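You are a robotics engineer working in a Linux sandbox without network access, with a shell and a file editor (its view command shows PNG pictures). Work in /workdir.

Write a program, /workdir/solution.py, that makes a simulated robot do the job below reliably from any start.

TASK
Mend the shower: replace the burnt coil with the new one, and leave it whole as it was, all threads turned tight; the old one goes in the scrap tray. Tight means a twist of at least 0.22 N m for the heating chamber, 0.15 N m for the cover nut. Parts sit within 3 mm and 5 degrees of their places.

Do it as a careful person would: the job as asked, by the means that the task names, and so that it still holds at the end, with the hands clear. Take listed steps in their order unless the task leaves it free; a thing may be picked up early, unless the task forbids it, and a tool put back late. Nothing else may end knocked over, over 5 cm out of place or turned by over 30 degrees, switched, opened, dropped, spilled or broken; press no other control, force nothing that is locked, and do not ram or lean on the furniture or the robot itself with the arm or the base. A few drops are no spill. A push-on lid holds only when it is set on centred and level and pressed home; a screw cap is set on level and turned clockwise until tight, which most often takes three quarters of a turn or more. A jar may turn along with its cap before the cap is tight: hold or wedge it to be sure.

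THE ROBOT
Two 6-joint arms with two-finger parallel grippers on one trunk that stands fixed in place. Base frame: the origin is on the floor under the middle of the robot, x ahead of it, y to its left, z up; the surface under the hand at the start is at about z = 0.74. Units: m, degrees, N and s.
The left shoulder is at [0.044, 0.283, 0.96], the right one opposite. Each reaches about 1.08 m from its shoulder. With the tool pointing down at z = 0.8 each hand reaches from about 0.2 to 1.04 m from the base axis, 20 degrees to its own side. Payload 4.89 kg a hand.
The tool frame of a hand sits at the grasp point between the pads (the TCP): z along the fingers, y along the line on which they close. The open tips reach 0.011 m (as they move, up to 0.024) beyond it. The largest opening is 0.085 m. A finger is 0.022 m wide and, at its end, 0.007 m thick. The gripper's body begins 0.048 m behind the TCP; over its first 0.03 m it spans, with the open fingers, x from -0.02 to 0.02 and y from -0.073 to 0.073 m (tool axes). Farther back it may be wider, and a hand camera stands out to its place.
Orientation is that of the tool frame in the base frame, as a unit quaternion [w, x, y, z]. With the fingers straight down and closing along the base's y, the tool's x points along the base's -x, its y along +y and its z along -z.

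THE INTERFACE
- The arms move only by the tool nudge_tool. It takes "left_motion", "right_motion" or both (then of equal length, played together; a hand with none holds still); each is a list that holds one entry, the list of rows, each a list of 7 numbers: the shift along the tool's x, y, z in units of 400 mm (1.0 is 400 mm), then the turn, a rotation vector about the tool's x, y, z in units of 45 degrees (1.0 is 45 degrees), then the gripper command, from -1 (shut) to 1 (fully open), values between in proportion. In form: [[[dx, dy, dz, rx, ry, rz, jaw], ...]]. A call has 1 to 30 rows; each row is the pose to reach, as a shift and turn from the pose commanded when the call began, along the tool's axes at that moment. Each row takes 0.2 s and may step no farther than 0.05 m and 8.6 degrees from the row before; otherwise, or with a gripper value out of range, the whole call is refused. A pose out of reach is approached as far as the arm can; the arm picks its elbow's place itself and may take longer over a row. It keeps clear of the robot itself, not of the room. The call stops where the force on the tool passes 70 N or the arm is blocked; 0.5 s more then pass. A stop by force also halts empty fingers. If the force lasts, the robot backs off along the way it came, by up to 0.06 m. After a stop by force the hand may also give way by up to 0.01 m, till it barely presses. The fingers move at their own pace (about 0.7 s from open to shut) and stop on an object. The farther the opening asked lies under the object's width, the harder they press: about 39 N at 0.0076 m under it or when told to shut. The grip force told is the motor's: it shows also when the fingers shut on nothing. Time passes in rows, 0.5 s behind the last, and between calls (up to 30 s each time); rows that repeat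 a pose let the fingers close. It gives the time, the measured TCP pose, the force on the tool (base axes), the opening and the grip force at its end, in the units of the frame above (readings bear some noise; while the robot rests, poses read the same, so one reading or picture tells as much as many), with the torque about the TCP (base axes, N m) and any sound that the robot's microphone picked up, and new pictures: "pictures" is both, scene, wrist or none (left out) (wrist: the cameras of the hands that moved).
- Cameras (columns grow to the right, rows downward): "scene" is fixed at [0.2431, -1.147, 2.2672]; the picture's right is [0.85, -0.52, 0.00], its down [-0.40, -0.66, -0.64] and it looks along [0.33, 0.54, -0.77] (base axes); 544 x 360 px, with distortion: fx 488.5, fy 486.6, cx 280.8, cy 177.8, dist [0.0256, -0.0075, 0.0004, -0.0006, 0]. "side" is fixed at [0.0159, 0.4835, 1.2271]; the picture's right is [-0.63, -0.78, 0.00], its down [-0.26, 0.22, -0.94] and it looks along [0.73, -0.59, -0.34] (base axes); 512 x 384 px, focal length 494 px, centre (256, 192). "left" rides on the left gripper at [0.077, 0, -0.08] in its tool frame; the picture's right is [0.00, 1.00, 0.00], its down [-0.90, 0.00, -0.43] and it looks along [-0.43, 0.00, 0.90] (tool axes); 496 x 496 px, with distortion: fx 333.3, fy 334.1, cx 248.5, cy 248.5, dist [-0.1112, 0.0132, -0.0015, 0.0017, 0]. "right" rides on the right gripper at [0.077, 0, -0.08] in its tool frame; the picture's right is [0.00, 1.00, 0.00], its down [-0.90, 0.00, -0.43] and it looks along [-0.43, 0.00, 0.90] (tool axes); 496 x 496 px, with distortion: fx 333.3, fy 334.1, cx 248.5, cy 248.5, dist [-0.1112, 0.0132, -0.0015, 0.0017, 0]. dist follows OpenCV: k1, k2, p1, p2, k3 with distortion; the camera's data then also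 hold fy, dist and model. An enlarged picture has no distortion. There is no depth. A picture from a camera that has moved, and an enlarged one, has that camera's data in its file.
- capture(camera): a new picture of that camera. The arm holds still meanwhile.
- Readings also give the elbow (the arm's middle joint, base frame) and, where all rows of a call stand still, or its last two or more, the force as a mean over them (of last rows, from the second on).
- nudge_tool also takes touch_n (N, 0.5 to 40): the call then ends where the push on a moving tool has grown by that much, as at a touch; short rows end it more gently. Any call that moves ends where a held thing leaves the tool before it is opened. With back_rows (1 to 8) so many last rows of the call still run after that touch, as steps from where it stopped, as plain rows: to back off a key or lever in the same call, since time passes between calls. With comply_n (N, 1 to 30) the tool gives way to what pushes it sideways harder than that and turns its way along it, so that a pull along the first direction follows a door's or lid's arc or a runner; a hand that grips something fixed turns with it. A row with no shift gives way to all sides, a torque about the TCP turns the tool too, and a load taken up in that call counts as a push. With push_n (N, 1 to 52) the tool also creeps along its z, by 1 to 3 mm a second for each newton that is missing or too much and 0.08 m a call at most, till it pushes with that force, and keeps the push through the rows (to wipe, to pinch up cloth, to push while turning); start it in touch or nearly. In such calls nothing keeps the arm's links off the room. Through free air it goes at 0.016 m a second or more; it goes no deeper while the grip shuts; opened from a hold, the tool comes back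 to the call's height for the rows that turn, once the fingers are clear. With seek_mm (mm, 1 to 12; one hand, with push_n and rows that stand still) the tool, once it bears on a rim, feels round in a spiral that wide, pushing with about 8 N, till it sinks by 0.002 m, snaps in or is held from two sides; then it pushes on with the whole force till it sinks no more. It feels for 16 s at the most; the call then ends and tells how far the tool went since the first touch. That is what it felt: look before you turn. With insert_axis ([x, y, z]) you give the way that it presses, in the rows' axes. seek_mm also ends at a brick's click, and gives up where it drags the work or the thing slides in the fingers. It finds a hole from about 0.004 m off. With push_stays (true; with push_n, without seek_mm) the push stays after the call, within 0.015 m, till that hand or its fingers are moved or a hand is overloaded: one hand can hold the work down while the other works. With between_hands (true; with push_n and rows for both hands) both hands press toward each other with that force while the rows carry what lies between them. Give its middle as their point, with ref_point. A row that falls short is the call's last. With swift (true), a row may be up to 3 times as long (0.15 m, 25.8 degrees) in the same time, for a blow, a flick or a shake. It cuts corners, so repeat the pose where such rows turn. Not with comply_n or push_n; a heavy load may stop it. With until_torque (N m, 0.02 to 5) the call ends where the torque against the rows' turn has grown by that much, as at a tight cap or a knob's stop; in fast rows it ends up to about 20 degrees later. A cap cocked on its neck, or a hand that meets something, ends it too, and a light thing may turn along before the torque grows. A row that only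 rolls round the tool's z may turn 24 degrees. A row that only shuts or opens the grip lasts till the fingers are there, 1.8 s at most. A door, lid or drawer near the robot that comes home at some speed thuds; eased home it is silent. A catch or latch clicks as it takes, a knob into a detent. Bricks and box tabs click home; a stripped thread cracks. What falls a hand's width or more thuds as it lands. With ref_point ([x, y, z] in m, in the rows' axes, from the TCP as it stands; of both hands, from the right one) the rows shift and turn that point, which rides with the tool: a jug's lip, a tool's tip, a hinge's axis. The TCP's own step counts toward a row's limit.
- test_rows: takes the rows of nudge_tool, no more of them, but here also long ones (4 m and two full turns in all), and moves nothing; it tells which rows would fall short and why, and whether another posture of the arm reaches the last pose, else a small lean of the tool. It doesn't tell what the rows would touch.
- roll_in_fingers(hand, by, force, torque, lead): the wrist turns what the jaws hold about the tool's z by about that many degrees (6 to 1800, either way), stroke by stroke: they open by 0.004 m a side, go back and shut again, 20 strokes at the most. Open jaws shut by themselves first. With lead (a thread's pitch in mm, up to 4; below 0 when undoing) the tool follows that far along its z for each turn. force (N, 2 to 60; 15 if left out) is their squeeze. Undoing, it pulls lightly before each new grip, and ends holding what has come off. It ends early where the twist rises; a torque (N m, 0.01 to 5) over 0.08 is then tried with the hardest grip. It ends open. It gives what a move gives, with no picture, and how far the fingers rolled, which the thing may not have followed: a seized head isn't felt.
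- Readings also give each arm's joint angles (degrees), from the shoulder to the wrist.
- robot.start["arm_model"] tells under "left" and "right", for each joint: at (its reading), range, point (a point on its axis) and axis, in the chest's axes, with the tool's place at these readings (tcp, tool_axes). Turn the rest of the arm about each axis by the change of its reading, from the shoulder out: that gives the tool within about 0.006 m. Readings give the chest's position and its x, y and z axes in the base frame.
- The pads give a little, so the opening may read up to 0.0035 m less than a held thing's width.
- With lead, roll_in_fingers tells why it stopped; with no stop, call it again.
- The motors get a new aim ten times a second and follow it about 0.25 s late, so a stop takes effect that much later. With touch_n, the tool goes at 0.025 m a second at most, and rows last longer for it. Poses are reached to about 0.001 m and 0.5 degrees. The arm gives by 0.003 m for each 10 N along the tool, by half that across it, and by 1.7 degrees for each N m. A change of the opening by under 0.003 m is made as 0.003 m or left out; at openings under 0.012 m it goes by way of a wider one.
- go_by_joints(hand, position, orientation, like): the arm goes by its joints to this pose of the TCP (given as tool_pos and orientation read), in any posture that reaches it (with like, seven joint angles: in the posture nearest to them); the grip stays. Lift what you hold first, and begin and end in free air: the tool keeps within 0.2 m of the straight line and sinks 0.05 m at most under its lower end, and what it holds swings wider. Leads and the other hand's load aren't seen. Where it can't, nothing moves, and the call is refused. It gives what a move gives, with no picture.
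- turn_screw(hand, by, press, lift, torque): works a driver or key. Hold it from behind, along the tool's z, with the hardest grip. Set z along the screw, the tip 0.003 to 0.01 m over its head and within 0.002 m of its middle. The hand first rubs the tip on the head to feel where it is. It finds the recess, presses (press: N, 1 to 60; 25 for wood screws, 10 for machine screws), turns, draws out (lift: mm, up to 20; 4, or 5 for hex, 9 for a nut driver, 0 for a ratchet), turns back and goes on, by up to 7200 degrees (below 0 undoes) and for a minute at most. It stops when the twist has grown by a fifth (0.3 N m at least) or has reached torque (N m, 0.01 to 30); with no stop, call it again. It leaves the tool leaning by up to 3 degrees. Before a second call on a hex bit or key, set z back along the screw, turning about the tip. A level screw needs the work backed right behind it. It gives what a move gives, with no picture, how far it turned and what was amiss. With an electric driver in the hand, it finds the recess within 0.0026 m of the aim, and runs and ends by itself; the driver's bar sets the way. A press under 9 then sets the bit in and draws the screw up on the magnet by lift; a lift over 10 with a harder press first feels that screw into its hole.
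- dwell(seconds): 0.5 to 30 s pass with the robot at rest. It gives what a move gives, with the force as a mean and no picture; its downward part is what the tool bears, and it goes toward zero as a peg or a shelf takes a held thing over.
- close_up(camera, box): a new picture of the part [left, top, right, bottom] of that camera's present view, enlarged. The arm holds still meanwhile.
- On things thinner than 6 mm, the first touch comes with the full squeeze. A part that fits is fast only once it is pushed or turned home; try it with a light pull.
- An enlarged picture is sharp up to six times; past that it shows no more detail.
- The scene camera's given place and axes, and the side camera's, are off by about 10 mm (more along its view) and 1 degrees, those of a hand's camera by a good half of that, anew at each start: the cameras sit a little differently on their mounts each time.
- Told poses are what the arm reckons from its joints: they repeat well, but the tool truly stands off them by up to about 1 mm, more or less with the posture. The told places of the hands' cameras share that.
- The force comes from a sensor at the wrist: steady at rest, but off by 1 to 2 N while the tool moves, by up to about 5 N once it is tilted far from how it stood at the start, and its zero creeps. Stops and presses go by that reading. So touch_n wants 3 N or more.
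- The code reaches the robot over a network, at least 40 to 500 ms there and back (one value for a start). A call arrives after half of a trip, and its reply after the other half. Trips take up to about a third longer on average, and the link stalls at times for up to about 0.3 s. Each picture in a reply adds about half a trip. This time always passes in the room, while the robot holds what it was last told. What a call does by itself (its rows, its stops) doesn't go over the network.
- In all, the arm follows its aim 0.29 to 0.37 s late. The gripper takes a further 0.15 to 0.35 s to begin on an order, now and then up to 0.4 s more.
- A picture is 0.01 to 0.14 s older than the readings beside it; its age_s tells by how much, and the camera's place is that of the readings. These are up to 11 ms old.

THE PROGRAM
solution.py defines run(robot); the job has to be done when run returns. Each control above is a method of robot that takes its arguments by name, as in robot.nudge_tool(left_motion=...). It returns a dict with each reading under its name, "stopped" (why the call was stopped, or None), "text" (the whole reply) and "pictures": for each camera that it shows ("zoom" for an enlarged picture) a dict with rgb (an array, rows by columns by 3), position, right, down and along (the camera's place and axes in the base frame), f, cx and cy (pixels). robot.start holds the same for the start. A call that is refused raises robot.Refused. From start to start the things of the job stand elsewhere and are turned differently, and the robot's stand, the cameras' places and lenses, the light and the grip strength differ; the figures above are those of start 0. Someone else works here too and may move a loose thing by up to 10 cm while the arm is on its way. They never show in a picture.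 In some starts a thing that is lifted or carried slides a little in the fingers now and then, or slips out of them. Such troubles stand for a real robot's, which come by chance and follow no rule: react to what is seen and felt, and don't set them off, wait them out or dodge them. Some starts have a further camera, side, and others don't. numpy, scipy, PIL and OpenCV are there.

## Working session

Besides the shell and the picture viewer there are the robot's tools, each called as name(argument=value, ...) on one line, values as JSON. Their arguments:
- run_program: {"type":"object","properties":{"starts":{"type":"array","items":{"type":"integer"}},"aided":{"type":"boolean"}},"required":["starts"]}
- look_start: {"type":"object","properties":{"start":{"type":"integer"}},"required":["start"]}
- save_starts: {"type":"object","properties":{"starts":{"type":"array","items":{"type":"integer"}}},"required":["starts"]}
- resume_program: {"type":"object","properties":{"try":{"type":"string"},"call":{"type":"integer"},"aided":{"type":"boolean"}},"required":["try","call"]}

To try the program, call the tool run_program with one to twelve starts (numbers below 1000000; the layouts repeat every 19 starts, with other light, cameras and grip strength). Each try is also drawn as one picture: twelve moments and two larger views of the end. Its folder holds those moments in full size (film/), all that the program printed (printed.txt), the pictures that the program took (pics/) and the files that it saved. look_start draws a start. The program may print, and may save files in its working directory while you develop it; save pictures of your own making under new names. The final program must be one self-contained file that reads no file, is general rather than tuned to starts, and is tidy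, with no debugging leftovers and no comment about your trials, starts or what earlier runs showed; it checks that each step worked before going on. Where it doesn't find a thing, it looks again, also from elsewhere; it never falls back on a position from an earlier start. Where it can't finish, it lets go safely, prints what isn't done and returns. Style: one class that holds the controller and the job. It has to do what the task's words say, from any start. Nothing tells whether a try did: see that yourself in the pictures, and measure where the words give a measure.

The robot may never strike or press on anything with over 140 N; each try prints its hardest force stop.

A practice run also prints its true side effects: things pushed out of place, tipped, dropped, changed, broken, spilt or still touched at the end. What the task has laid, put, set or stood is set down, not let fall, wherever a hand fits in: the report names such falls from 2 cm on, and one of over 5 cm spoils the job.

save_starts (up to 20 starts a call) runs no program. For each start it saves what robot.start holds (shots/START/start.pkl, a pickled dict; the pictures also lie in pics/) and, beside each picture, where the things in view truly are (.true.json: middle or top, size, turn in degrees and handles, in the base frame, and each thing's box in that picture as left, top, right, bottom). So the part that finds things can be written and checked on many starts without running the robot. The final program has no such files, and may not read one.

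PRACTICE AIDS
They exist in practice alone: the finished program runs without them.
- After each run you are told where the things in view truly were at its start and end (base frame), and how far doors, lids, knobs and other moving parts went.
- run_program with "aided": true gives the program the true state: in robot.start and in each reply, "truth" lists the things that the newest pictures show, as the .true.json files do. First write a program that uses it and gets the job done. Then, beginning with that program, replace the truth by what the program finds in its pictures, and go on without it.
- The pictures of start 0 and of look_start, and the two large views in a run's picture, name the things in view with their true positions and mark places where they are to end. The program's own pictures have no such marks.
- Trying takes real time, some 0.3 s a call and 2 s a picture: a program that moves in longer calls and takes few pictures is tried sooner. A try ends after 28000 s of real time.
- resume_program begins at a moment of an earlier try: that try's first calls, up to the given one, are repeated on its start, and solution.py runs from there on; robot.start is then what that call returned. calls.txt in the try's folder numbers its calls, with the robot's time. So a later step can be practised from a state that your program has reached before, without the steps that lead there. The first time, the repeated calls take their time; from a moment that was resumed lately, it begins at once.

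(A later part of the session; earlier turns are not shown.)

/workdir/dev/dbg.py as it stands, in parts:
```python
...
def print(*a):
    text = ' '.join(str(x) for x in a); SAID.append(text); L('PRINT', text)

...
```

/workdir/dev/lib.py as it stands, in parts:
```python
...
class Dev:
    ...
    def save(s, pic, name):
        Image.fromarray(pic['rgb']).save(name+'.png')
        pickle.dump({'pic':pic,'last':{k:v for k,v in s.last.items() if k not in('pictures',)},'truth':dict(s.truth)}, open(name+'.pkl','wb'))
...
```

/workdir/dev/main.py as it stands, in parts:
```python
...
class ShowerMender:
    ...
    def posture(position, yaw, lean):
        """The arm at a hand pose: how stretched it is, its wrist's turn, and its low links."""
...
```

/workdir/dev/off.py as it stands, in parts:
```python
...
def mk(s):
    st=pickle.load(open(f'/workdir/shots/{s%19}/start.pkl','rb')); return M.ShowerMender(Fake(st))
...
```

```bash
cd /workdir; sed -n 900,1320p dev/main.py
```

```text
    # ---------------------------------------------------------------- the part in the fingers

    def edges(self, view):
        """Thin edges: at each pixel their clearness, with their doubled direction as its angle."""
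        blur = self.blur(view)
        image = cv2.GaussianBlur(np.log(view.picture["rgb"].astype(np.float32) + 12), (0, 0), blur)
        slope = (cv2.Sobel(image, -1, 1, 0) + 1j * cv2.Sobel(image, -1, 0, 1)) * blur / 8
        doubled = (slope ** 2).sum(2)
        strength, angle = np.abs(doubled), np.angle(doubled) / 2
        pixels, across = np.indices(strength.shape), np.array([np.sin(angle), np.cos(angle)])
        beside = [ndimage.map_coordinates(strength, pixels + side * across, order=1) for side in (-1, 1)]
        crest = (strength > np.maximum(*beside)) & ~self.fingers(view)
        return crest * doubled / (strength + 0.04 ** 2)

    @staticmethod
    def blur(view):
        return max(1.2, 0.0035 * view.matrix[0, 0])

    def look_at_held(self):
        part, (foot, axis) = self.held.part, self.held_pose()
        size = 0.03 + min(part.length + 2 * part.radius, 0.13)
        return self.look_closely(foot + 0.6 * part.length * axis, size)

    def learn_hold(self):
        self.held.marks = self.marks(self.look_at_held())

    def marks(self, view):
        """Edge points on the held part, in the tool's frame, and their directions in a picture."""
        part, (foot, axis) = self.held.part, self.held_pose()
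        corners = np.vstack([(0, 0), part.profile, (part.length, 0)])
        surface = rings(np.linspace(corners[:-1], corners[1:], 40).reshape(-1, 2), foot, axis, 200)
        origin, axes = self.eye(view)
        edges = self.edges(view)
        depth = np.ones(edges.shape, np.float32)
        np.minimum.at(depth, self.indices(view, surface), (surface - origin) @ axes[:, 2])
        depth = ndimage.minimum_filter(depth, int(0.003 / self.pixel_size(view, foot)))
        v, u = np.nonzero((depth < 1) & (np.abs(edges) > 0.4))
        some = np.linspace(0, len(u) - 1, min(len(u), 500)).astype(int)
        u, v = u[some], v[some]
        rays = np.c_[self.undistort(view, np.c_[u, v]), np.ones(len(u))]
        return (rays * depth[v, u, None]) @ self.camera_axes.T + self.camera_place, edges[v, u]

    def has_slid(self):
        """Look whether the held part has moved in the fingers, and if so note how it sits now."""
        held, view = self.held, self.look_at_held()
        points, directions = held.marks
        width = 1.3 * self.blur(view)
        edges = ndimage.gaussian_filter(self.edges(view), width) * 2.5 * width
        pivot = held.foot + held.part.grip * held.axis
        shifts = np.array([(x, 0, z) for x in range(-12, 13) for z in range(-4, 17)]) / 1000
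        tilts = np.arange(-24, 25, 3)
        turns = Rotation.from_euler("y", tilts[:, None], degrees=True).as_matrix()
        scores = []
        for turn in turns:
            moved = (points - pivot) @ turn.T + pivot + shifts[:, None]
            seen = edges[self.indices(view, moved @ view.axes.T + view.position)]
            scores.append((seen @ directions.conj()).real / np.sum(np.abs(directions) ** 2))
        scores = np.array(scores)
        unmoved = scores[tilts == 0][0, np.abs(shifts).max(1) < 0.0011].max()
        self.slide_scores = unmoved, scores.max()
        if scores.max() < max(1.4 * unmoved, 0.2):
            return False
        tilt, shift = np.unravel_index(scores.argmax(), scores.shape)
        held.foot = turns[tilt] @ (held.foot - pivot) + pivot + shifts[shift]
        held.axis = turns[tilt] @ held.axis
        held.marks = self.marks(view)
        return True

    # ---------------------------------------------------------------- the table and the shower

    def survey(self):
        """Find the shower, calibrate the camera on it, and map the table."""
        self.set_opening(FULL_OPENING)
        views = []
        for lookouts in (LOOKOUTS, FURTHER_LOOKOUTS):
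            for lookout in lookouts:
                self.travel(np.array(lookout), 0)
                views.append(self.look())
            table = np.median([view.chroma[60:300] for view in views], axis=(0, 1, 2))
            self.white = table - TABLE_TINT
            if any(self.calibrate(guess) for guess in self.shower_guesses(views)):
                break
        else:
            raise RuntimeError("the shower was not found")
        self.feel_height()
        for part in self.parts:
            part.floor = self.table
            if part.mounted:
                self.suppose_mounted(part)
        self.map_table(views)
        if all(self.see_tray(view) is None for view in views[::-1]):
            self.find_tray()
        spots = [spot for view in views for spot in self.spots(view, self.coil)]
        self.coil.foot = spots[0] if spots else None

    def shower_guesses(self, views):
        """Places where something white and as wide as the cover stands by itself."""
        height = self.table + 0.095
        seen = white = table = 0
        for view in views:
            visible = self.from_above(view, ~self.fingers(view), height)
            seen = seen + visible
            white = white + (visible & self.from_above(view, self.tinted(view, GREY, 0.16), height))
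            table = table + (visible & self.from_above(view, self.tinted(view, TABLE_TINT, 0.14), height))
        radius = np.hypot(*np.mgrid[-30:31, -30:31]) * CELL

        def share(count, kernel):
            total = [cv2.filter2D(np.float32(image), -1, np.float32(kernel)) for image in (count, seen)]
            return total[0] / (total[1] + 0.3 * kernel.sum())

        score = share(white, radius < 0.055) * share(table, (radius > 0.085) & (radius < 0.12))
        score[(level_distance(GRID, ARM_AXIS) > 0.95) | (GRID[..., 0] < 0.45)] = 0
        for _ in range(3):
            guess = GRID[np.unravel_index(score.argmax(), score.shape)]
            score[level_distance(GRID, guess) < 0.1] = 0
            yield guess + (self.table + FACE_HEIGHT) * UP

    def spray_holes(self, view, centre, turns):
        """Match the holes of the cover's face near a place: (indices, pixels, centre, yaw)."""
        blur = max(0.9, 0.0006 / self.pixel_size(view, centre))
        image = cv2.GaussianBlur(np.log(view.picture["rgb"].astype(np.float32).mean(2) + 8), (0, 0), blur)
        xx, yy, xy = (cv2.Sobel(image, -1, *order) / 4 for order in ((2, 0), (0, 2), (1, 1)))
        bowl, curve = ((xx + yy) / 2 - np.hypot((xx - yy) / 2, xy)) * blur ** 2, xx + yy
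        v, u = np.nonzero(((bowl == ndimage.maximum_filter(bowl, 5)) & (bowl > 0.008))[2:-2, 2:-2])
        v, u = v + 2, u + 2
        if len(u) < 40:
            return None
        shifts = [(before - after) / (2 * (before + after - 2 * curve[v, u]) - 1e-9)
                  for before, after in ((curve[v, u - 1], curve[v, u + 1]), (curve[v - 1, u], curve[v + 1, u]))]
        pixels, strength = np.c_[u, v] + np.clip(shifts, -1, 1).T, bowl[v, u]
        dots = (self.onto_level(view, pixels, centre[2]) - centre) @ [1, 1j, 0]
        near = np.abs(dots) < 0.1
        if near.sum() < 40:
            return None
        near &= strength > 0.4 * np.sort(strength[near])[-40]
        pixels, dots = pixels[near], dots[near]

        shifts = square_grid(0.06, 0.003)
        on_face = np.abs(np.abs(dots - shifts[:, None]) - HOLE_RINGS.mean()) < 0.013
        shifts = shifts[on_face.sum(1).argmax()] + square_grid(0.018, 0.0008)
        radii, scales = np.abs(dots - shifts[:, None]), np.arange(0.85, 1.16, 0.0125)
        fine = np.arange(0, 0.3, 0.0001)
        on_ring = np.exp(-(np.abs(fine[:, None] - HOLE_RINGS).min(1) / 0.0008) ** 2)
        votes = np.array([on_ring[(radii * scale / 0.0001).astype(int)].sum(1) for scale in scales])
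        best = np.unravel_index(votes.argmax(), votes.shape)
        plane = np.c_[dots.real, dots.imag]
        tree = cKDTree(plane)

        def pairs(model):
            return tree.query(np.c_[model.real, model.imag])

        models = [SPRAY_HOLES * np.exp(1j * np.radians(turn)) / scales[best[0]] + shifts[best[1]]
                  for turn in turns]
        chosen = np.argmax([np.exp(-(pairs(model)[0] / 0.0012) ** 2).sum() for model in models])
        misses, partners = pairs(models[chosen])
        found = misses < 0.0018
        pattern = np.c_[SPRAY_HOLES.real, SPRAY_HOLES.imag]
        for _ in range(2):
            warp = cv2.findHomography(pattern[found], plane[partners[found]])[0] if found.sum() > 30 else None
            if warp is None:
                return None
            misses, partners = tree.query(cv2.perspectiveTransform(pattern[None], warp)[0])
            found = misses < 0.0007
        if found.sum() < 50:
            return None
        shift = shifts[best[1]]
        return SimpleNamespace(view=view, holes=SPRAY_HOLES[found], yaw=turns[chosen],
                               flat=self.undistort(view, pixels[partners[found]]),
                               centre=centre + [shift.real, shift.imag, 0])

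    @staticmethod
    def hole_errors(match, origin, axes, centre, yaw):
        """How far, in mm, the matched holes lie off their lines of sight."""
        holes = match.holes * np.exp(1j * np.radians(yaw))
        local = (np.c_[holes.real, holes.imag, 0 * holes.real] + centre - origin) @ axes
        return 1000 * (local[:, :2] - match.flat * local[:, 2:]).ravel()

    def face_pose(self, match):
        """The centre and yaw of a level cover face."""
        fit = least_squares(lambda x: self.hole_errors(match, *self.eye(match.view), x[:3], x[3]),
                            np.r_[match.centre, match.yaw], x_scale=[0.001, 0.001, 0.001, 1])
        return fit.x[:3], fit.x[3]

    def calibrate(self, face):
        """See the cover's holes from several sides; fit the camera's mount and the shower's place."""
        matches, turns = [], np.arange(-90, 90, 0.5)
        for back, height, turn, lean in ((0.12, 0.19, 0, 0), (0.1, 0.11, 0, 30), (0.03, 0.1, 130, 0),
                                         (0.03, 0.1, 0, 0), (0.03, 0.1, -130, 0)):
            position = face - back * level(heading(face - ARM_AXIS)) + height * UP
            self.travel(position, bearing(position) + turn, lean)
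            match = (self.spray_holes(self.look_closely(face, 0.2), face, turns)
                     or self.spray_holes(self.look(), face, turns))
            if match is None:
                return False
            matches.append(match)
            face, turns = matches[0].centre, matches[0].yaw + np.arange(-5, 5, 0.5)

        def mount(x):
            return CAMERA_PLACE + x[:3] / 1000, CAMERA_AXES @ Rotation.from_rotvec(x[3:6], degrees=True).as_matrix()

        def errors(x):
            place, axes = mount(x)
            return np.concatenate([self.hole_errors(
                match, match.view.picture["position"] + match.view.axes @ (place - CAMERA_PLACE),
                match.view.axes @ axes, face + x[6:9] / 1000, x[9]) for match in matches])

        fit = least_squares(errors, np.r_[np.zeros(9), matches[0].yaw], loss="soft_l1", f_scale=0.3)
        if np.median(np.abs(fit.fun)) > 0.4:
            return False
        self.camera_place, self.camera_axes = mount(fit.x)
        face = np.mean([self.face_pose(match)[0] for match in matches[2:]], axis=0)
        self.shower = face - FACE_HEIGHT * UP
        self.cover_yaw = self.cover.yaw = fit.x[9]
        return True

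    def feel_height(self):
        """Touch the top of the nut, to correct the heights that the camera gives."""
        touch = self.seat(self.nut) + (self.nut.length + finger_reach(0)) * UP
        self.set_opening(0)
        self.travel(touch + 0.01 * UP, bearing(touch))
        if self.lower(0.018):
            error = (self.measured()[0][2] - touch[2]) * UP
            self.shower, self.camera_place = self.shower + error, self.camera_place - error
        self.table = self.shower[2]
        self.move(touch + 0.02 * UP)

    def map_table(self, views):
        """Note where the table is, and how high the things that stay on it are."""
        green = np.any([self.from_above(view, self.tinted(view, TABLE_TINT, 0.14), self.table)
                        for view in views], axis=0)
        seen = np.any([self.from_above(view, ~self.fingers(view), self.table) for view in views], axis=0)
        green = ndimage.binary_opening(green, iterations=1)
        labels, _ = ndimage.label(green)
        top = labels == np.bincount(labels[green]).argmax()
        hull = cv2.convexHull(cv2.findNonZero(top.astype(np.uint8)))
        self.bare = cv2.fillConvexPoly(np.zeros(top.shape, np.uint8), hull, 1) > 0
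        covered = self.bare & seen & ~green
        fixed = np.zeros(top.shape, np.float32)
        behind = Rotation.from_euler("z", self.cover_yaw, degrees=True).inv().apply(
            (GRID - self.shower).reshape(-1, 3)).reshape(GRID.shape)
        for (near, far), (right, left), height in FITTINGS:
            fixed[(near < behind[..., 0]) & (behind[..., 0] < far)
                  & (right < behind[..., 1]) & (behind[..., 1] < left)] = height
        fixed[level_distance(GRID, self.shower) < BODY_RADIUS] = BODY_HEIGHT
        core = ndimage.binary_opening(~green & ~(~self.bare & (behind[..., 0] < 0)), np.ones((35, 35)))
        tall = ndimage.binary_dilation(core & covered, iterations=8, mask=covered)
        fixed[tall & (fixed == 0)] = 0.27
        fixed[~self.bare & (behind[..., 0] > 0.1)] = 0.27
        self.fixed = fixed

    def large(self, view, mask, area):
        """The pieces of a mask that cover at least this area of the table."""
        labels, _ = ndimage.label(mask)
        return mask & (np.bincount(labels.ravel()) * self.table_pixel(view) ** 2 > area)[labels]

    def see_tray(self, view):
        """Note where the tray is and tell whether something is in it; None if it is not in view."""
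        red = self.from_above(view, self.tinted(view, RED, 0.5), self.table + 0.011)
        red &= level_distance(GRID, self.eye(view)[0]) < 0.5
        outlines, _ = cv2.findContours(np.uint8(red), cv2.RETR_EXTERNAL, cv2.CHAIN_APPROX_NONE)
        for outline in outlines:
            (column, row), sides, _ = cv2.minAreaRect(outline)
            if 0.085 < min(sides) * CELL < 0.16 and 0.115 < max(sides) * CELL < 0.2:
                self.tray = GRID[0, 0] + [row * CELL, column * CELL, self.table]
                inside = cv2.fillConvexPoly(np.uint8(0 * red), cv2.convexHull(outline), 1)
                inside = ndimage.binary_erosion(inside, iterations=3)
                return bool(np.sum(inside & ~red) * CELL ** 2 > 0.0003)
        return None

    def find_tray(self):
        """Look for the tray, and tell whether something is in it."""
        lookouts = [np.array(lookout) for lookout in LOOKOUTS[::-1] + FURTHER_LOOKOUTS[::-1]]
        if self.tray is not None:
            lookouts.insert(0, self.tray - 0.12 * level(bearing(self.tray)) + 0.25 * UP)
        for lookout in lookouts:
            self.travel(lookout, bearing(lookout))
            filled = self.see_tray(self.look())
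            if filled is not None:
                return filled
        raise RuntimeError("the scrap tray was not found")

    # ---------------------------------------------------------------- loose parts

    def blobs(self, view):
        """The labelled things in a picture that are not table, and the pixels that may hide some."""
        fixture = self.large(view, self.tinted(view, WOOD, 0.25), 0.0006)
        hidden = self.fingers(view) | ndimage.binary_dilation(fixture, iterations=3)
        things = ~self.tinted(view, TABLE_TINT, 0.14) & ~hidden
        thin = max(int(0.0015 / self.table_pixel(view)), 1)
        cores = ndimage.binary_opening(things, iterations=thin)
        labels, _ = ndimage.label(ndimage.binary_dilation(cores, iterations=thin, mask=things))
        hidden[[0, -1]] = hidden[:, [0, -1]] = True
        return labels, hidden

    def spots(self, view, part):
        """The places of things in a picture that have a part's size, the likeliest first."""
        labels, _ = self.blobs(view)
        coloured = self.tinted(view, part.tint, 0.45)
        open_table = ndimage.binary_erosion(self.bare & (self.fixed < 0.05), iterations=3)
        open_table &= level_distance(GRID, ARM_AXIS) < 1.0
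        spots = []
        for label, span in enumerate(ndimage.find_objects(labels), 1):
            v, u = np.nonzero(labels[span] == label)
            if len(u) < 25:
                continue
            pixels = np.c_[u + span[1].start, v + span[0].start]
            spot = self.onto_level(view, pixels.mean(0), self.table + min(part.length / 2, 0.03))[0]
            extent = max(cv2.minAreaRect(pixels)[1]) * self.pixel_size(view, spot)
            whole = np.hypot(part.length, 2 * part.radius)
            if 1.3 * part.radius < extent < 1.4 * whole and open_table[self.cells(spot)]:
                spots.append((coloured[span][v, u].mean() < 0.01, abs(np.log(extent / whole)), spot))
        return [spot for *_, spot in sorted(spots, key=lambda entry: entry[:2])]

    def find(self, part):
        """Find a loose part: where it was seen last, then near there, then anywhere."""
        lookouts = [np.array(lookout) for lookout in LOOKOUTS + FURTHER_LOOKOUTS]
        if part.foot is not None:
            last = middle(part)
            if self.measure(part, last):
                return
            lookouts.sort(key=lambda lookout: level_distance(lookout, last))
            lookouts.insert(0, np.r_[(last - 0.06 * level(bearing(last)))[:2], self.table + 0.25])
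        part.foot = None
        tried = []
        for lookout in lookouts:
            self.travel(lookout, bearing(lookout))
            for spot in self.spots(self.look(), part):
                known = [middle(other) for other in self.parts if other.foot is not None]
                if all(level_distance(spot, place) > 0.02 for place in tried + known):
                    if self.measure(part, spot):
                        return
                    tried.append(spot)
        part.mounted = True
        raise RuntimeError(f"the {part.name} was not found")

    def measure(self, part, spot):
        """Look closely at a place and note how a part lies there; false if it is not there."""
        self.set_opening(FULL_OPENING)
        for _ in range(3):
            height = self.table + 0.085 + max(part.length if part is not self.coil else 0, 0.01)
            position = np.r_[spot[:2] - 0.01 * level(bearing(spot))[:2], height]
            row = np.r_[position, bearing(position), 0]
            position = position + self.rise_needed(row, self.heights(0.016)) * UP
            self.travel(position, bearing(position))
            view = self.look_closely(spot, 0.05 + np.hypot(part.length, 2 * part.radius))
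            pose = self.cover_pose(view, spot) if part is self.cover else self.outline_pose(view, part)
            if pose is None:
                return False
            (part.foot, part.axis), part.mounted = pose, False
            if part is self.nut and part.axis[2] > 0.7 and self.shows_hole(view, part):
                part.foot, part.axis = part.foot + part.length * UP, -UP
            before, spot = spot, middle(part)
            if level_distance(before, spot) < 0.015:
                break
        return True

    def cover_pose(self, view, spot):
        face = FACE_HEIGHT - self.cover.seat
        match = self.spray_holes(view, np.r_[spot[:2], self.table + face], np.arange(-90, 90, 0.5))
        if match is None:
            return None
        centre, self.cover.yaw = self.face_pose(match)
        return np.r_[centre[:2], self.cover.floor], UP

    def shows_hole(self, view, part):
        brightness = view.picture["rgb"].mean(2)
        inner, outer = (np.median(brightness[self.indices(view, rings([ring], part.foot, UP))])
                        for ring in ((part.length, 0.002), (part.length, 0.009)))
        return inner < 0.7 * outer

    def looks_like(self, view, mask, part):
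        """Whether a thing has a part's colour.  The coils are told apart by their brightness."""
        if not part.snaps:
            return self.tinted(view, part.tint, 0.2 if part.tint is GREY else 0.45)[mask].mean() > 0.1
        brightness = view.picture["rgb"].mean(2)
        table = np.median(brightness[self.tinted(view, TABLE_TINT, 0.14)])
        return (np.percentile(brightness[mask], 60) < table) == (part is self.burnt)

    def outline_pose(self, view, part):
        """The foot and axis for which a part's outline fits that of a thing in the picture."""
        labels, hidden = self.blobs(view)
        edge_of_hidden = ndimage.binary_dilation(hidden, iterations=3)
        origin, axes = self.eye(view)
        directions = np.array([level(angle)[:2] for angle in range(0, 360, 6)]).T
        sizes = np.bincount(labels.ravel())
        best = None
        for label in np.argsort(-sizes[1:])[:3] + 1:
            mask = labels == label
            v, u = np.nonzero(mask & ~ndimage.binary_erosion(mask))
            guess = self.onto_level(view, [u.mean(), v.mean()], part.floor + part.radius)[0]
            small = sizes[label] * self.pixel_size(view, guess) ** 2 < part.radius ** 2
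            if small or not self.looks_like(view, mask, part):
                continue
            extents = self.undistort(view, np.c_[u, v]) @ directions
            cut = edge_of_hidden[v, u][extents.argmax(0)]
            depth = (guess - origin) @ axes[:, 2]

            def pose(x):
                centre = guess + [x[0] / 1000, x[1] / 1000, 0]
                if len(x) == 2:
                    return np.r_[centre[:2], part.floor], UP
                return centre - part.length / 2 * level(x[2]), level(x[2])

            def errors(x):
                local = (rings(part.profile, *pose(x)) - origin) @ axes
                beyond = 1000 * depth * ((local[:, :2] / local[:, 2:] @ directions).max(0) - extents.max(0))
                return np.where(cut, np.minimum(beyond, 0), beyond)

            for start in [(0, 0)] + [(0, 0, angle) for angle in range(0, 360, 45)]:
                fit = least_squares(errors, start, loss="soft_l1", f_scale=0.3, diff_step=None)
                error = np.abs(fit.fun).sum() / max((~cut).sum(), 1)
                if cut.mean() < 0.45 and (best is None or error < best[0]):
                    best = error, pose(fit.x)
        self.fit_error = best[0] if best else None
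        return best[1] if best and best[0] < 0.9 else None


def run(robot):
    ShowerMender(robot).run()
```

```bash
cd /workdir; cat dev/mkd.sh dev/dbg.py dev/off.py dev/t9.py dev/t8.py dev/sm.py dev/x4.py dev/lg.sh
```

```text
#!/bin/bash
cd /workdir; cat dev/main.py dev/head.py ${1:-/dev/null} dev/dbg.py > solution.py; python -m py_compile solution.py


# ======================= debugging wrapper (never part of the final program)
import pickle, time, traceback, builtins
from PIL import Image
np.set_printoptions(precision=4, suppress=True, linewidth=200)
LOG = open('log.txt', 'w')
def L(*a):
    LOG.write(' '.join(str(x) for x in a) + '\n'); LOG.flush()
def mm(v): return (np.array(v, float) * 1000).round(1).tolist()

class Spy:
    def __init__(s, robot):
        s.r = robot; s.start = robot.start; s.Refused = robot.Refused; s.n = 0; s.m = None
        s.truth = {t['name']: t for t in robot.start.get('truth', []) or []}; s.fresh = set(s.truth)
    def __getattr__(s, name):
        f = getattr(s.r, name)
        def call(**kw):
            s.n += 1
            try:
                rep = f(**kw)
            except s.r.Refused as e:
                L(f'  #{s.n} {name} REFUSED {e}'); raise
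            tr = rep.get('truth', []) or []
            s.fresh = {t['name'] for t in tr}
            for t in tr: s.truth[t['name']] = t
            o = {k: v for k, v in kw.items() if 'motion' not in k and k not in ('like', 'orientation', 'position', 'hand', 'camera', 'insert_axis')}
            rows = kw.get('right_motion', [[]])[0]
            extra = ''
            m = s.m
            if m is not None and m.held and m.held.part.name in s.fresh and 'right_tool_pos' in rep:
                t = s.truth[m.held.part.name]
                ax = Rotation.from_quat(np.roll(rep['right_orientation'], -1)).as_matrix()
                c = np.array(rep['right_tool_pos']) + ax @ (m.held.foot + m.held.axis * m.held.part.length / 2)
                extra = f" inhand={mm((np.array(t['centre']) - c) @ ax)} tilt={t.get('tilt')}"
            heard = [l for l in rep['text'].split('\n') if 'heard' in l or 'first touch' in l]
            if 'right_tool_pos' in rep:
                L(f"  #{s.n} t={rep['time_s']} {name[:5]}{len(rows) or ''} {o or ''} p={mm(rep['right_tool_pos'])} F={rep['right_ft_force']} Tz={rep['right_ft_torque'][2]} w={rep['right_gripper_width']*1000:.1f} g={rep['right_gripper_force']} j6={rep['right_joint angles'][-1]}{extra}", ('STOP ' + rep['stopped'][:110]) if rep.get('stopped') else '', *heard)
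            else:
                L(f"  #{s.n} t={rep.get('time_s')} {name[:5]} {o}")
            for k, pic in (rep.get('pictures') or {}).items():
                if m is not None and SAVE:
                    pickle.dump({'pic': pic, 'last': {a: b for a, b in {**m.state, **rep}.items() if a not in ('pictures', 'arm_model', 'text')}, 'truth': dict(s.truth), 'fresh': s.fresh,
                                 'cal': (m.camera_place, m.camera_axes, m.white, m.table, m.shower), 'held': m.held and (m.held.part.name, m.held.foot, m.held.axis, m.held.width), 'tag': m.tag},
                                open(f'p{s.n:03d}.pkl', 'wb'))
            return rep
        return call
SAVE = True

class Debug(ShowerMender):
    tag = ''
    def tr(self, part):
        t = self.robot.truth.get(part.name)
        if t is None or part.foot is None: return ''
        return f"err={mm(part.foot + part.axis * part.length / 2 - np.array(t['centre']))} truth={t['centre']} yaw={t['yaw']} tilt={t.get('tilt')} fresh={part.name in self.robot.fresh}"

def traced(name):
    f = getattr(ShowerMender, name)
    def g(self, *a, **k):
        def show(x):
            if hasattr(x, 'name'): return x.name
            if hasattr(x, 'picture'): return 'view'
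            if isinstance(x, np.ndarray): return str(x.round(4).tolist())
            if isinstance(x, (tuple, list)): return '(' + ', '.join(show(y) for y in x) + ')'
            return f'{x:.4g}' if isinstance(x, float) else str(x)
        self.tag = name + ' ' + ' '.join(x.name for x in a if hasattr(x, 'name'))
        L(f"> {name}({', '.join(show(x) for x in a)})")
        try:
            r = f(self, *a, **k)
        except RuntimeError as e:
            L(f'! {name}: {e}'); raise
        parts = [x for x in a if hasattr(x, 'name')]
        if name in ('measure', 'leave_fitted', 'outline_pose', 'calibrate', 'has_slid', 'tighten', 'mount', 'find_tray', 'feel_into_place'):
            L(f"< {name} -> {show(r)}", self.tr(parts[0]) if parts and name != 'outline_pose' else '', getattr(self, 'fit_error', '') if name == 'outline_pose' else np.round(self.slide_scores, 2) if name == 'has_slid' else mm(self.gap(a[0])) if name == 'feel_into_place' else '')
        if name == 'calibrate' and r:
            t = self.robot.truth.get('spray cover')
            L('  shower', self.shower, t and mm(self.shower[:2] - t['centre'][:2]), mm(self.camera_place - CAMERA_PLACE), self.cover_yaw)
        return r
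    setattr(Debug, name, g)
for n in TRACE:
    if hasattr(ShowerMender, n): traced(n)

SAID = []
def print(*a):
    text = ' '.join(str(x) for x in a); SAID.append(text); L('PRINT', text)

def run(robot):
    spy = Spy(robot); m = Debug(spy); spy.m = m
    t0 = time.time()
    try:
        BODY(m)
    except Exception:
        L(traceback.format_exc()); SAID.append(traceback.format_exc()[-300:])
    builtins.print(f"t={m.state['time_s']} calls={spy.n} wall={time.time()-t0:.0f} cpu={time.process_time():.0f}", SAID[-1][-200:])
import sys,pickle,numpy as np,cv2,time
from types import SimpleNamespace as NS
from PIL import Image
import main as M
np.set_printoptions(precision=4,suppress=True,linewidth=200)
class Fake:
    Refused=Exception
    def __init__(s,start): s.start=start
def mk(s):
    st=pickle.load(open(f'/workdir/shots/{s%19}/start.pkl','rb')); return M.ShowerMender(Fake(st))
def view(m,f):
    d=pickle.load(open(f,'rb')); m.state.update(d['last']); v=m.view(d['pic']); v.truth=d.get('truth'); return v
import glob,os
def load(f):
    d=pickle.load(open(f,'rb')); s=int(f.split('start')[1].split('/')[0]); m=mk(s)
    m.state.update(d['last']); m.camera_place,m.camera_axes,m.white,m.table,m.shower=d['cal']
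    for p in m.parts: p.floor=m.table
    if d['held']:
        n,foot,axis,w=d['held'][:4]; part=[p for p in m.parts if p.name==n][0]
        m.held=NS(part=part,foot=foot,axis=axis,width=w)
    v=m.view(d['pic']); v.truth=d['truth']; v.tag=d['tag']; v.fresh=d['fresh']
    return m,v
def pics(pattern,tag):
    for f in sorted(glob.glob('/workdir/runs/'+pattern+'/p*.pkl')):
        if tag in pickle.load(open(f,'rb'))['tag']: yield f
def sheet(ims,cols,out='/workdir/dev/v.png',size=None):
    if size: ims=[cv2.resize(i,(size,int(size*i.shape[0]/i.shape[1])),interpolation=cv2.INTER_AREA) for i in ims]
    h=max(i.shape[0] for i in ims); w=max(i.shape[1] for i in ims)
    S=np.zeros((h*((len(ims)+cols-1)//cols),w*cols,3),np.uint8)
    for k,i in enumerate(ims): S[k//cols*h:k//cols*h+i.shape[0],k%cols*w:k%cols*w+i.shape[1]]=i
    Image.fromarray(S).save(out)
def draw(m,v,im,part,foot,axis,col=(255,255,0)):
    for u in m.project(v,M.rings(part.profile,foot,axis,36)): cv2.circle(im,(int(round(u[0])),int(round(u[1]))),1,col,-1)
from off import *
ims=[]
for f in sys.argv[1:]:
    f='/workdir/runs/'+f+'.pkl'
    m,v=load(f); name=v.tag.split(' ',1)[1]; part=[p for p in m.parts if p.name==name][0]
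    print(name, m.outline_pose(v,part), m.fit_error, v.truth.get(name))
    labels,hidden=m.blobs(v)
    ims+= [v.picture['rgb'], np.dstack([(labels>0)*255,hidden*255,0*labels]).astype(np.uint8)]
sheet(ims,4,size=350)
from off import *
E=[]
for f in pics(sys.argv[1],'measure'):
    m,v=load(f); name=v.tag[8:]; part=[p for p in m.parts if p.name==name][0]
    if part is m.cover: continue
    r=m.outline_pose(v,part)
    if not r: print(f[-22:],name,m.fit_error,name in v.fresh)
    elif name in v.truth: E.append((name,m.fit_error,*(1000*(r[0]+r[1]*part.length/2-v.truth[name]['centre']))))
for n in sorted({e[0] for e in E}):
    a=np.array([e[1:] for e in E if e[0]==n]); print(n,len(a),a.mean(0).round(2),np.abs(a).max(0).round(2))
import sys,re,glob,numpy as np
for d in sorted(glob.glob(f'/workdir/runs/{sys.argv[1]}_start*'),key=lambda d:int(d.split('start')[1])):
    out=[];step='';prev=None;last=''
    for l in open(d+'/log.txt'):
        if re.match(r'> (take_off|put_on|scrap)',l) and not (l.startswith('> take_off') and step[:3] in ('put','fit','scr')): step=l[2:].strip()
        if l.startswith('> '): fn=l[2:].split('(')[0]
        if l.startswith('> seize'): prev=None
        m=re.search(r'#(\d+) .*inhand=\[(.*)\] tilt=(\d+)',l)
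        if m:
            v=np.array(eval(m[2]))
            if np.linalg.norm(v-(prev if prev is not None else 0))>3: out.append(f'   #{m[1]} {step}/{fn} inhand {v.tolist()} tilt {m[3]}')
            prev=v
        if l.startswith('PRINT') and 'mended' not in l:
            if l!=last: out.append('   '+step+' '+l[6:110].strip())
            last=l
        if l.startswith('< has_slid -> True'): out.append('   '+step+l[1:].rstrip())
        if 'seek_mm' in l: out.append('   seek '+step+' '+l.split()[0])
        if 'REFUSED' in l or 'thud' in l or 'crack' in l or 'Traceback' in l: out.append('   '+step+' '+l.split()[0]+' '+l.strip()[-60:])
    txt=open(d+'/log.txt').read()
    print(d.split('/')[-1],'OK' if 'mended' in txt else 'FAIL'); 
    if out: print('\n'.join(out[:int(sys.argv[2]) if len(sys.argv)>2 else 10]))
def BODY(m):
    rng = np.random.default_rng(int(m.robot.start['right_tool_pos'][0] * 1e4) + int(m.robot.start['pictures']['right']['rgb'].sum()) % 1000)
    keep, done = m.play, set()
    def play(poses, **options):
        if m.held and len(poses) > 4 and not options:
            part = m.held.part
            key = part.name, level_distance(poses[-1][0], m.shower) < 0.05
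            low = [k for k, (p, a) in enumerate(poses[:27]) if 0.015 < (p + a @ m.held.foot)[2] - m.table < 0.06]
            if key not in done and low:
                done.add(key)
                if rng.random() < 0.3:
                    k = rng.choice(low); batch = poses[:k + 3]
                    rows = m.rows(m.aim, batch, m.opening); m.opening = min(m.held.width + 0.008, FULL_OPENING)
                    for row in rows[k:]: row[-1] = m.opening / FULL_OPENING * 2 - 1
                    m.send(rows, batch[-1])
                    m.note(m.robot.dwell(seconds=2)); m.note(m.robot.capture(camera='scene')); m.look()
                    t = m.robot.truth[part.name]; foot = m.held_pose()[0]
                    print('DROP', part.name, 'up' if key[1] else 'down', k, 'from', round(1000 * (foot[2] - m.table)), 'at', mm(np.array(t['centre']) - np.r_[foot[:2], m.table]), 'tilt', t['tilt'], part.name in m.robot.fresh)
                    m.note_drop()
        return keep(poses, **options)
    m.play = play
    m.run()
#!/bin/bash
# usage: lg.sh dir 'from-regex' 'to-regex'
awk "/$2/,/$3/" /workdir/runs/$1/log.txt | sed "s/stopped in row \([0-9]*\) (right hand): /r\1 /; s/the force on the tool changed by as much as was asked.*/touch/; s/'touch_n'/tn/; s/nudge/n/" | cut -c1-${4:-190}
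```

```bash
cd /workdir; cp dev/main.py dev/main_v3.py; ls runs/026_start132 | tr '\n' ' '; grep -n "DROP\|Trying" runs/026_start132/log.txt | head -20; cd dev; python t9.py 026_start132/p199 026_start132/p203 2>&1 | cut -c1-300
```

```text
calls.txt film film.png log.txt p003.pkl p005.pkl p007.pkl p009.pkl p011.pkl p013.pkl p015.pkl p017.pkl p025.pkl p074.pkl p076.pkl p078.pkl p084.pkl p089.pkl p091.pkl p093.pkl p099.pkl p104.pkl p106.pkl p108.pkl p114.pkl p135.pkl p137.pkl p140.pkl p141.pkl p144.pkl p146.pkl p148.pkl p153.pkl p155.pkl p157.pkl p159.pkl p164.pkl p167.pkl p173.pkl p176.pkl p186.pkl p192.pkl p195.pkl p196.pkl p199.pkl p201.pkl p203.pkl p205.pkl p207.pkl p209.pkl p211.pkl p213.pkl p215.pkl p217.pkl p219.pkl p221.pkl p223.pkl p225.pkl p227.pkl p229.pkl p231.pkl p239.pkl p241.pkl p243.pkl p245.pkl p247.pkl p249.pkl p251.pkl p253.pkl p255.pkl p257.pkl p259.pkl p261.pkl p263.pkl p265.pkl p267.pkl p269.pkl p271.pkl p273.pkl p281.pkl p283.pkl p285.pkl p287.pkl p289.pkl p291.pkl p293.pkl p295.pkl p297.pkl p299.pkl p301.pkl p303.pkl p305.pkl p307.pkl p309.pkl p311.pkl p313.pkl p315.pkl p323.pkl p325.pkl p327.pkl p329.pkl p331.pkl p333.pkl p335.pkl p337.pkl p339.pkl p341.pkl p343.pkl p345.pkl p347.pkl p349.pkl p351.pkl p353.pkl p355.pkl p357.pkl p359.pkl pics printed.txt solution.py 211:PRINT DROP heating chamber down 21 from 25 at [0.2, 27.2, 54.4] tilt 0 True
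215:PRINT Trying again: the heating chamber slipped out of the fingers.
323:PRINT DROP heating chamber up 14 from 95 at [3.9, -11.3, 54.4] tilt 0 True
326:PRINT Trying again: the heating chamber slipped out of the fingers.
405:PRINT Trying again: the heating chamber was not found.
422:PRINT Trying again: the fingers missed the heating chamber.
507:PRINT Trying again: the heating chamber was not found.
524:PRINT Trying again: the fingers missed the heating chamber.
609:PRINT Trying again: the heating chamber was not found.
626:PRINT Trying again: the fingers missed the heating chamber.
heating chamber None None {'name': 'heating chamber', 'centre': [0.804, -0.263, 0.794], 'size': [0.053, 0.053, 0.108], 'yaw': 96.0, 'tilt': 0, 'foot_top_z': [0.74, 0.848]}
heating chamber None None {'name': 'heating chamber', 'centre': [0.804, -0.263, 0.794], 'size': [0.053, 0.053, 0.108], 'yaw': 96.0, 'tilt': 0, 'foot_top_z': [0.74, 0.848]}
```

```bash
cd /workdir; sed -n 323,405p runs/026_start132/log.txt | grep -v "nudge" | cut -c1-170 | head -60; cd dev; python t9.py 026_start132/p199 026_start132/p203 026_start132/p205 026_start132/p207 026_start132/p211 026_start132/p213 2>&1 | cut -c1-120
```

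```text
PRINT DROP heating chamber up 14 from 95 at [3.9, -11.3, 54.4] tilt 0 True
! mount: the heating chamber slipped out of the fingers
! put_on: the heating chamber slipped out of the fingers
PRINT Trying again: the heating chamber slipped out of the fingers.
> empty_hand()
> put_on(heating chamber)
> fetch(heating chamber)
> take_off(heating chamber)
> find(heating chamber)
> measure(heating chamber, [0.7999, -0.2517, 0.7936])
  #199 t=None close {'box': [123, 98, 372, 347]}
> outline_pose(view, heating chamber)
< outline_pose -> None  None
< measure -> False err=[-4.1, 11.3, -0.4] truth=[0.804, -0.263, 0.794] yaw=96.0 tilt=0 fresh=True 
  #201 t=None captu {}
> measure(heating chamber, [0.6189, -0.3367, 0.7696])
  #203 t=None close {'box': [134, 99, 361, 325]}
> outline_pose(view, heating chamber)
< outline_pose -> None  None
< measure -> False  
> measure(heating chamber, [0.8614, -0.2205, 0.7696])
  #205 t=None close {'box': [135, 99, 362, 326]}
> outline_pose(view, heating chamber)
< outline_pose -> ([0.8044, -0.2635, 0.7396], [0.0, 0.0, 1.0])  0.2807808414290275
  #207 t=None close {'box': [123, 99, 372, 348]}
> outline_pose(view, heating chamber)
< outline_pose -> None  None
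< measure -> False err=[0.4, -0.5, -0.4] truth=[0.804, -0.263, 0.794] yaw=96.0 tilt=0 fresh=True 
  #209 t=None captu {}
> measure(heating chamber, [0.7173, 0.1489, 0.7696])
  #211 t=None close {'box': [134, 98, 361, 325]}
> outline_pose(view, heating chamber)
< outline_pose -> None  None
< measure -> False err=[0.4, -0.5, -0.4] truth=[0.804, -0.263, 0.794] yaw=96.0 tilt=0 fresh=True 
  #213 t=None captu {}
  #215 t=None captu {}
  #217 t=None captu {}
> measure(heating chamber, [0.7926, -0.2863, 0.7696])
  #219 t=None close {'box': [135, 99, 362, 326]}
> outline_pose(view, heating chamber)
< outline_pose -> None  8.998747567736178
< measure -> False err=[0.4, -0.5, -0.4] truth=[0.804, -0.263, 0.794] yaw=96.0 tilt=0 fresh=True 
> measure(heating chamber, [0.6328, -0.3747, 0.7696])
  #221 t=None close {'box': [134, 98, 361, 325]}
> outline_pose(view, heating chamber)
< outline_pose -> None  None
< measure -> False err=[0.4, -0.5, -0.4] truth=[0.804, -0.263, 0.794] yaw=96.0 tilt=0 fresh=True 
  #223 t=None captu {}
> measure(heating chamber, [0.7119, 0.1735, 0.7696])
  #225 t=None close {'box': [135, 98, 362, 325]}
> outline_pose(view, heating chamber)
< outline_pose -> None  None
< measure -> False err=[0.4, -0.5, -0.4] truth=[0.804, -0.263, 0.794] yaw=96.0 tilt=0 fresh=True 
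> measure(heating chamber, [0.6051, -0.2795, 0.7696])
  #227 t=None close {'box': [134, 99, 361, 326]}
> outline_pose(view, heating chamber)
< outline_pose -> None  None
< measure -> False err=[0.4, -0.5, -0.4] truth=[0.804, -0.263, 0.794] yaw=96.0 tilt=0 fresh=True 
  #229 t=None captu {}
  #231 t=None captu {}
heating chamber None None {'name': 'heating chamber', 'centre': [0.804, -0.263, 0.794], 'size': [0.053, 0.053, 0.108], '
heating chamber None None {'name': 'heating chamber', 'centre': [0.804, -0.263, 0.794], 'size': [0.053, 0.053, 0.108], '
heating chamber (array([ 0.8044, -0.2635,  0.7396]), array([0., 0., 1.])) 0.2807808414290275 {'name': 'heating chamber',
heating chamber None None {'name': 'heating chamber', 'centre': [0.804, -0.263, 0.794], 'size': [0.053, 0.053, 0.108], '
heating chamber None None {'name': 'heating chamber', 'centre': [0.804, -0.263, 0.794], 'size': [0.053, 0.053, 0.108], '
heating chamber None None {'name': 'heating chamber', 'centre': [0.804, -0.263, 0.794], 'size': [0.053, 0.053, 0.108], '
```

View /workdir/dev/v.png

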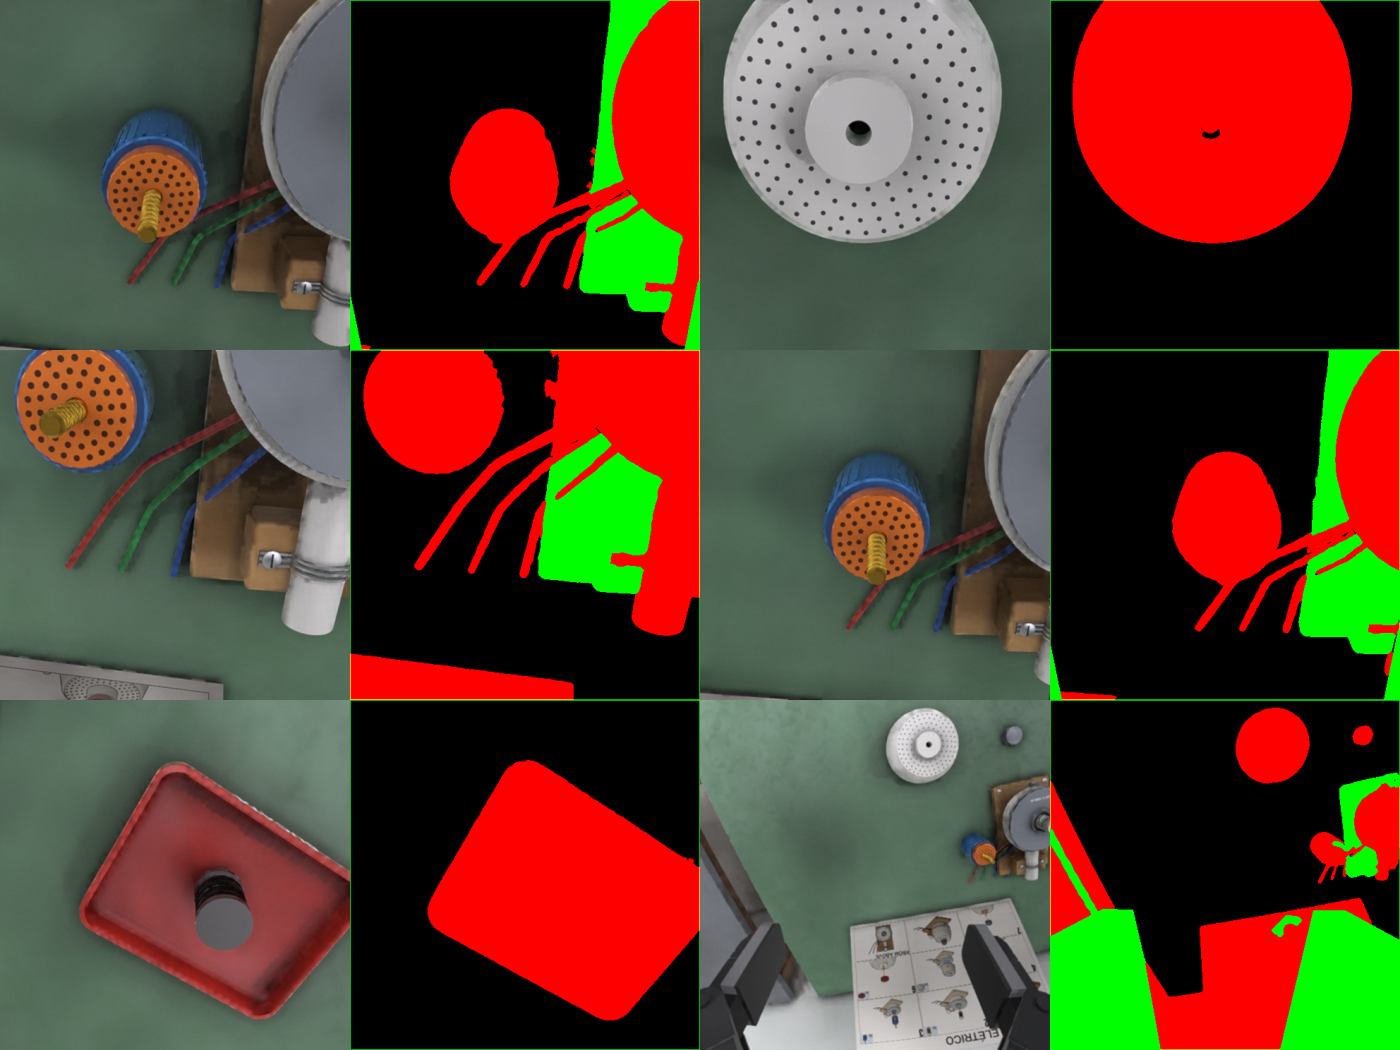

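```bash
cd /workdir; grep -n "in the way" runs/026_start131/log.txt | head -2; n=$(grep -n "in the way" runs/026_start131/log.txt | head -1 | cut -d: -f1); sed -n "$((n-9)),${n}p" runs/026_start131/log.txt | cut -c1-220; cat dev/head.py; grep -n "" runs/026_start131/calls.txt | sed -n 1,3p | cut -c1-200
```

```text
276:! seize: something is in the way at the new coil
277:! fetch: something is in the way at the new coil
> outline_pose(view, new coil)
< outline_pose -> ([0.8056, -0.4097, 0.7541], [-0.6324, 0.7747, 0.0])  0.1461717625273364
< measure -> True err=[1.5, 0.0, 1.1] truth=[0.788, -0.39, 0.753] yaw=-51.0 tilt=90 fresh=True 
> seize(new coil, ([0.7771, -0.3748, 0.7682], 129.2, -45, 0.0267))
  #166 t=351.6 nudge1  p=[779.8, -388.6, 835.7] F=[0.2, 0.8, -0.5] Tz=0.0 w=45.2 g=0.0 j6=-0.1 
  #167 t=356.5 nudge20  p=[776.9, -375.2, 806.2] F=[-1.9, 0.3, 0.9] Tz=0.16 w=45.2 g=0.1 j6=-135.0 
  #168 t=357.7 go_by  p=[776.4, -374.8, 806.2] F=[-1.7, 0.2, 0.8] Tz=0.15 w=45.2 g=0.1 j6=-134.9 
  #169 t=360.2 nudge8 {'touch_n': 6} p=[778.7, -374.7, 775.8] F=[-1.7, 0.2, 0.4] Tz=0.17 w=45.2 g=0.1 j6=-134.8 
  #170 t=361.4 nudge1  p=[778.5, -374.4, 776.8] F=[-1.4, 0.2, 0.4] Tz=0.13 w=45.2 g=0.1 j6=-134.9 
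! seize: something is in the way at the new coil

TRACE = ['survey', 'calibrate', 'find', 'measure', 'outline_pose', 'take_off', 'scrap_burnt_coil', 'fetch', 'feel_height', 'put_on', 'seize', 'unscrew', 'lift_off', 'park', 'set_down', 'insert', 'has_slid', 'dismount', 'mount', 'pick_up', 'feel_into_place',
         'press_home', 'screw_home', 'tighten', 'leave_fitted', 'lay_for_slant', 'empty_hand', 'withdraw', 'find_tray', 'stand_up', 'turn_over', 'inspect', 'nudge_free', 'lay_down']
def BODY(m): m.run()
1:1 4.6 s nudge_tool
2:2 6.2 s nudge_tool
3:3 6.5 s capture
```

```bash
cd /workdir; grep "< measure -> True" runs/026_start131/log.txt | cut -c1-130 | sed -n 1,14p; grep -n "^> measure" runs/026_start131/log.txt | sed -n 1,14p | cut -c1-80; grep "  shower" runs/026_start131/log.txt; ls runs/026_start131/film; sed -n 165,175p runs/026_start131/calls.txt
```

```text
< measure -> True err=[1.3, -0.2, 1.1] truth=[0.788, -0.39, 0.753] yaw=-51.0 tilt=90 fresh=True 
< measure -> True err=[1.6, 0.4, 0.7] truth=[0.699, -0.2, 0.75] yaw=-167.0 tilt=0 fresh=True 
< measure -> True err=[0.3, 0.9, 0.6] truth=[0.765, -0.068, 0.744] yaw=-82.0 tilt=0 fresh=True 
< measure -> True err=[0.3, -0.3, -0.1] truth=[0.619, -0.36, 0.784] yaw=-108.0 tilt=0 fresh=True 
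< measure -> True err=[0.3, 0.1, 0.5] truth=[0.74, -0.52, 0.794] yaw=-32.0 tilt=0 fresh=True 
< measure -> True err=[1.5, 0.0, 1.1] truth=[0.788, -0.39, 0.753] yaw=-51.0 tilt=90 fresh=True 
< measure -> True err=[1.0, -0.2, 1.1] truth=[0.788, -0.39, 0.753] yaw=-51.0 tilt=90 fresh=True 
< measure -> True err=[0.9, 0.0, 1.1] truth=[0.788, -0.39, 0.753] yaw=-51.0 tilt=90 fresh=True 
< measure -> True err=[1.3, -0.1, 1.1] truth=[0.788, -0.39, 0.753] yaw=-51.0 tilt=90 fresh=True 
< measure -> True err=[1.2, -0.3, 1.1] truth=[0.788, -0.39, 0.753] yaw=-51.0 tilt=90 fresh=True 
< measure -> True err=[1.0, -0.3, 1.1] truth=[0.788, -0.39, 0.753] yaw=-51.0 tilt=90 fresh=True 
< measure -> True err=[1.3, -0.2, 1.1] truth=[0.788, -0.39, 0.753] yaw=-51.0 tilt=90 fresh=True 
< measure -> True err=[1.2, -0.0, 1.1] truth=[0.788, -0.39, 0.753] yaw=-51.0 tilt=90 fresh=True 
31:> measure(new coil, [0.7838, -0.3919, 0.7916])
107:> measure(cover nut, [0.6995, -0.1998, 0.7507])
142:> measure(rubber washer, [0.76, -0.0598, 0.7446])
173:> measure(spray cover, [0.6198, -0.3604, 0.7839])
219:> measure(heating chamber, [0.7397, -0.5201, 0.7945])
263:> measure(new coil, [0.7893, -0.3902, 0.7541])
285:> measure(new coil, [0.7895, -0.39, 0.7541])
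307:> measure(new coil, [0.789, -0.3902, 0.7541])
329:> measure(new coil, [0.7889, -0.39, 0.7541])
351:> measure(new coil, [0.7893, -0.3901, 0.7541])
373:> measure(new coil, [0.7892, -0.3903, 0.7541])
395:> measure(new coil, [0.789, -0.3903, 0.7541])
417:> measure(new coil, [0.7893, -0.3902, 0.7541])
  shower [ 0.8606 -0.1999  0.7391] [0.6, 0.1] [-2.3, 1.0, 11.4] -0.0463067793064215
00_0s.png
01_24s.png
02_48s.png
03_76s.png
04_99s.png
05_131s.png
06_173s.png
07_212s.png
08_269s.png
09_333s.png
10_417s.png
11_500s.png
165 349.6 s close_up
166 351.6 s nudge_tool
167 356.5 s nudge_tool
168 357.7 s go_by_joints
169 360.2 s nudge_tool
170 361.4 s nudge_tool
171 363.1 s nudge_tool
172 368.3 s nudge_tool
173 368.6 s close_up
174 370.6 s nudge_tool
175 375.6 s nudge_tool
```

```bash
cd /workdir/dev; cat > t13.py <<'E'
from off import *
m=mk(131); am=m.robot.start['arm_model']['right']
print(am)
p=m.posture(np.array([.7787,-.3747,.7758]),129.2,-45)
print(p.links.round(3), p.wrist,p.stretch)
E
python t13.py; python - <<'E'
from PIL import Image
ims=[Image.open(f'/workdir/runs/026_start131/film/{n}.png') for n in ('09_333s','10_417s','11_500s')]
print(ims[0].size)
w,h=ims[0].size
S=Image.new('RGB',(w*3,h))
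for k,i in enumerate(ims): S.paste(i,(k*w,0))
S.save('/workdir/dev/v.png')
E
```

```text
{'at': [-9.45, -7.39, 0.0, 94.4, 86.94, 90.03, -9.35], 'range': [[-170.0, 170.0], [-95.0, 112.0], [0.0, 0.0], [2.0, 164.0], [-66.0, 273.0], [-170.0, 170.0], [-175.0, 175.0]], 'point': [[0.06, -0.42, 0.0], [0.0827, -0.2839, 0.0], [0.0827, -0.2839, 0.0], [0.0072, -0.4041, 0.4215], [0.3934, -0.4684, 0.442], [0.4142, -0.3431, 0.442], [0.5127, -0.3596, 0.3418]], 'axis': [[0.0, 0.0, 1.0], [0.1642, 0.9864, 0.0], [0.0, 0.0, 0.0], [0.1642, 0.9864, 0.0], [-0.1642, -0.9864, 0.0], [-0.9864, 0.1642, 0.0012], [-0.0012, -0.0004, -1.0]], 'slides': [False, False, False, False, False, False, False], 'tcp': [0.5126, -0.3596, 0.1998], 'tool_axes': [[-1.0, 0.0018, 0.0012], [0.0018, 1.0, -0.0004], [-0.0012, -0.0004, -1.0]]}
[[ 0.671 -0.242  0.947]
 [ 0.584 -0.248  0.897]
 [ 0.589 -0.313  0.897]
 [ 0.593 -0.378  0.897]
 [ 0.565 -0.38   0.938]
 [ 0.537 -0.382  0.979]
 [ 0.509 -0.384  1.021]
 [ 0.48  -0.386  1.062]
 [ 0.452 -0.388  1.103]
 [ 0.424 -0.39   1.144]] -134.84500014109378 0.6593285089510228
(640, 400)
```

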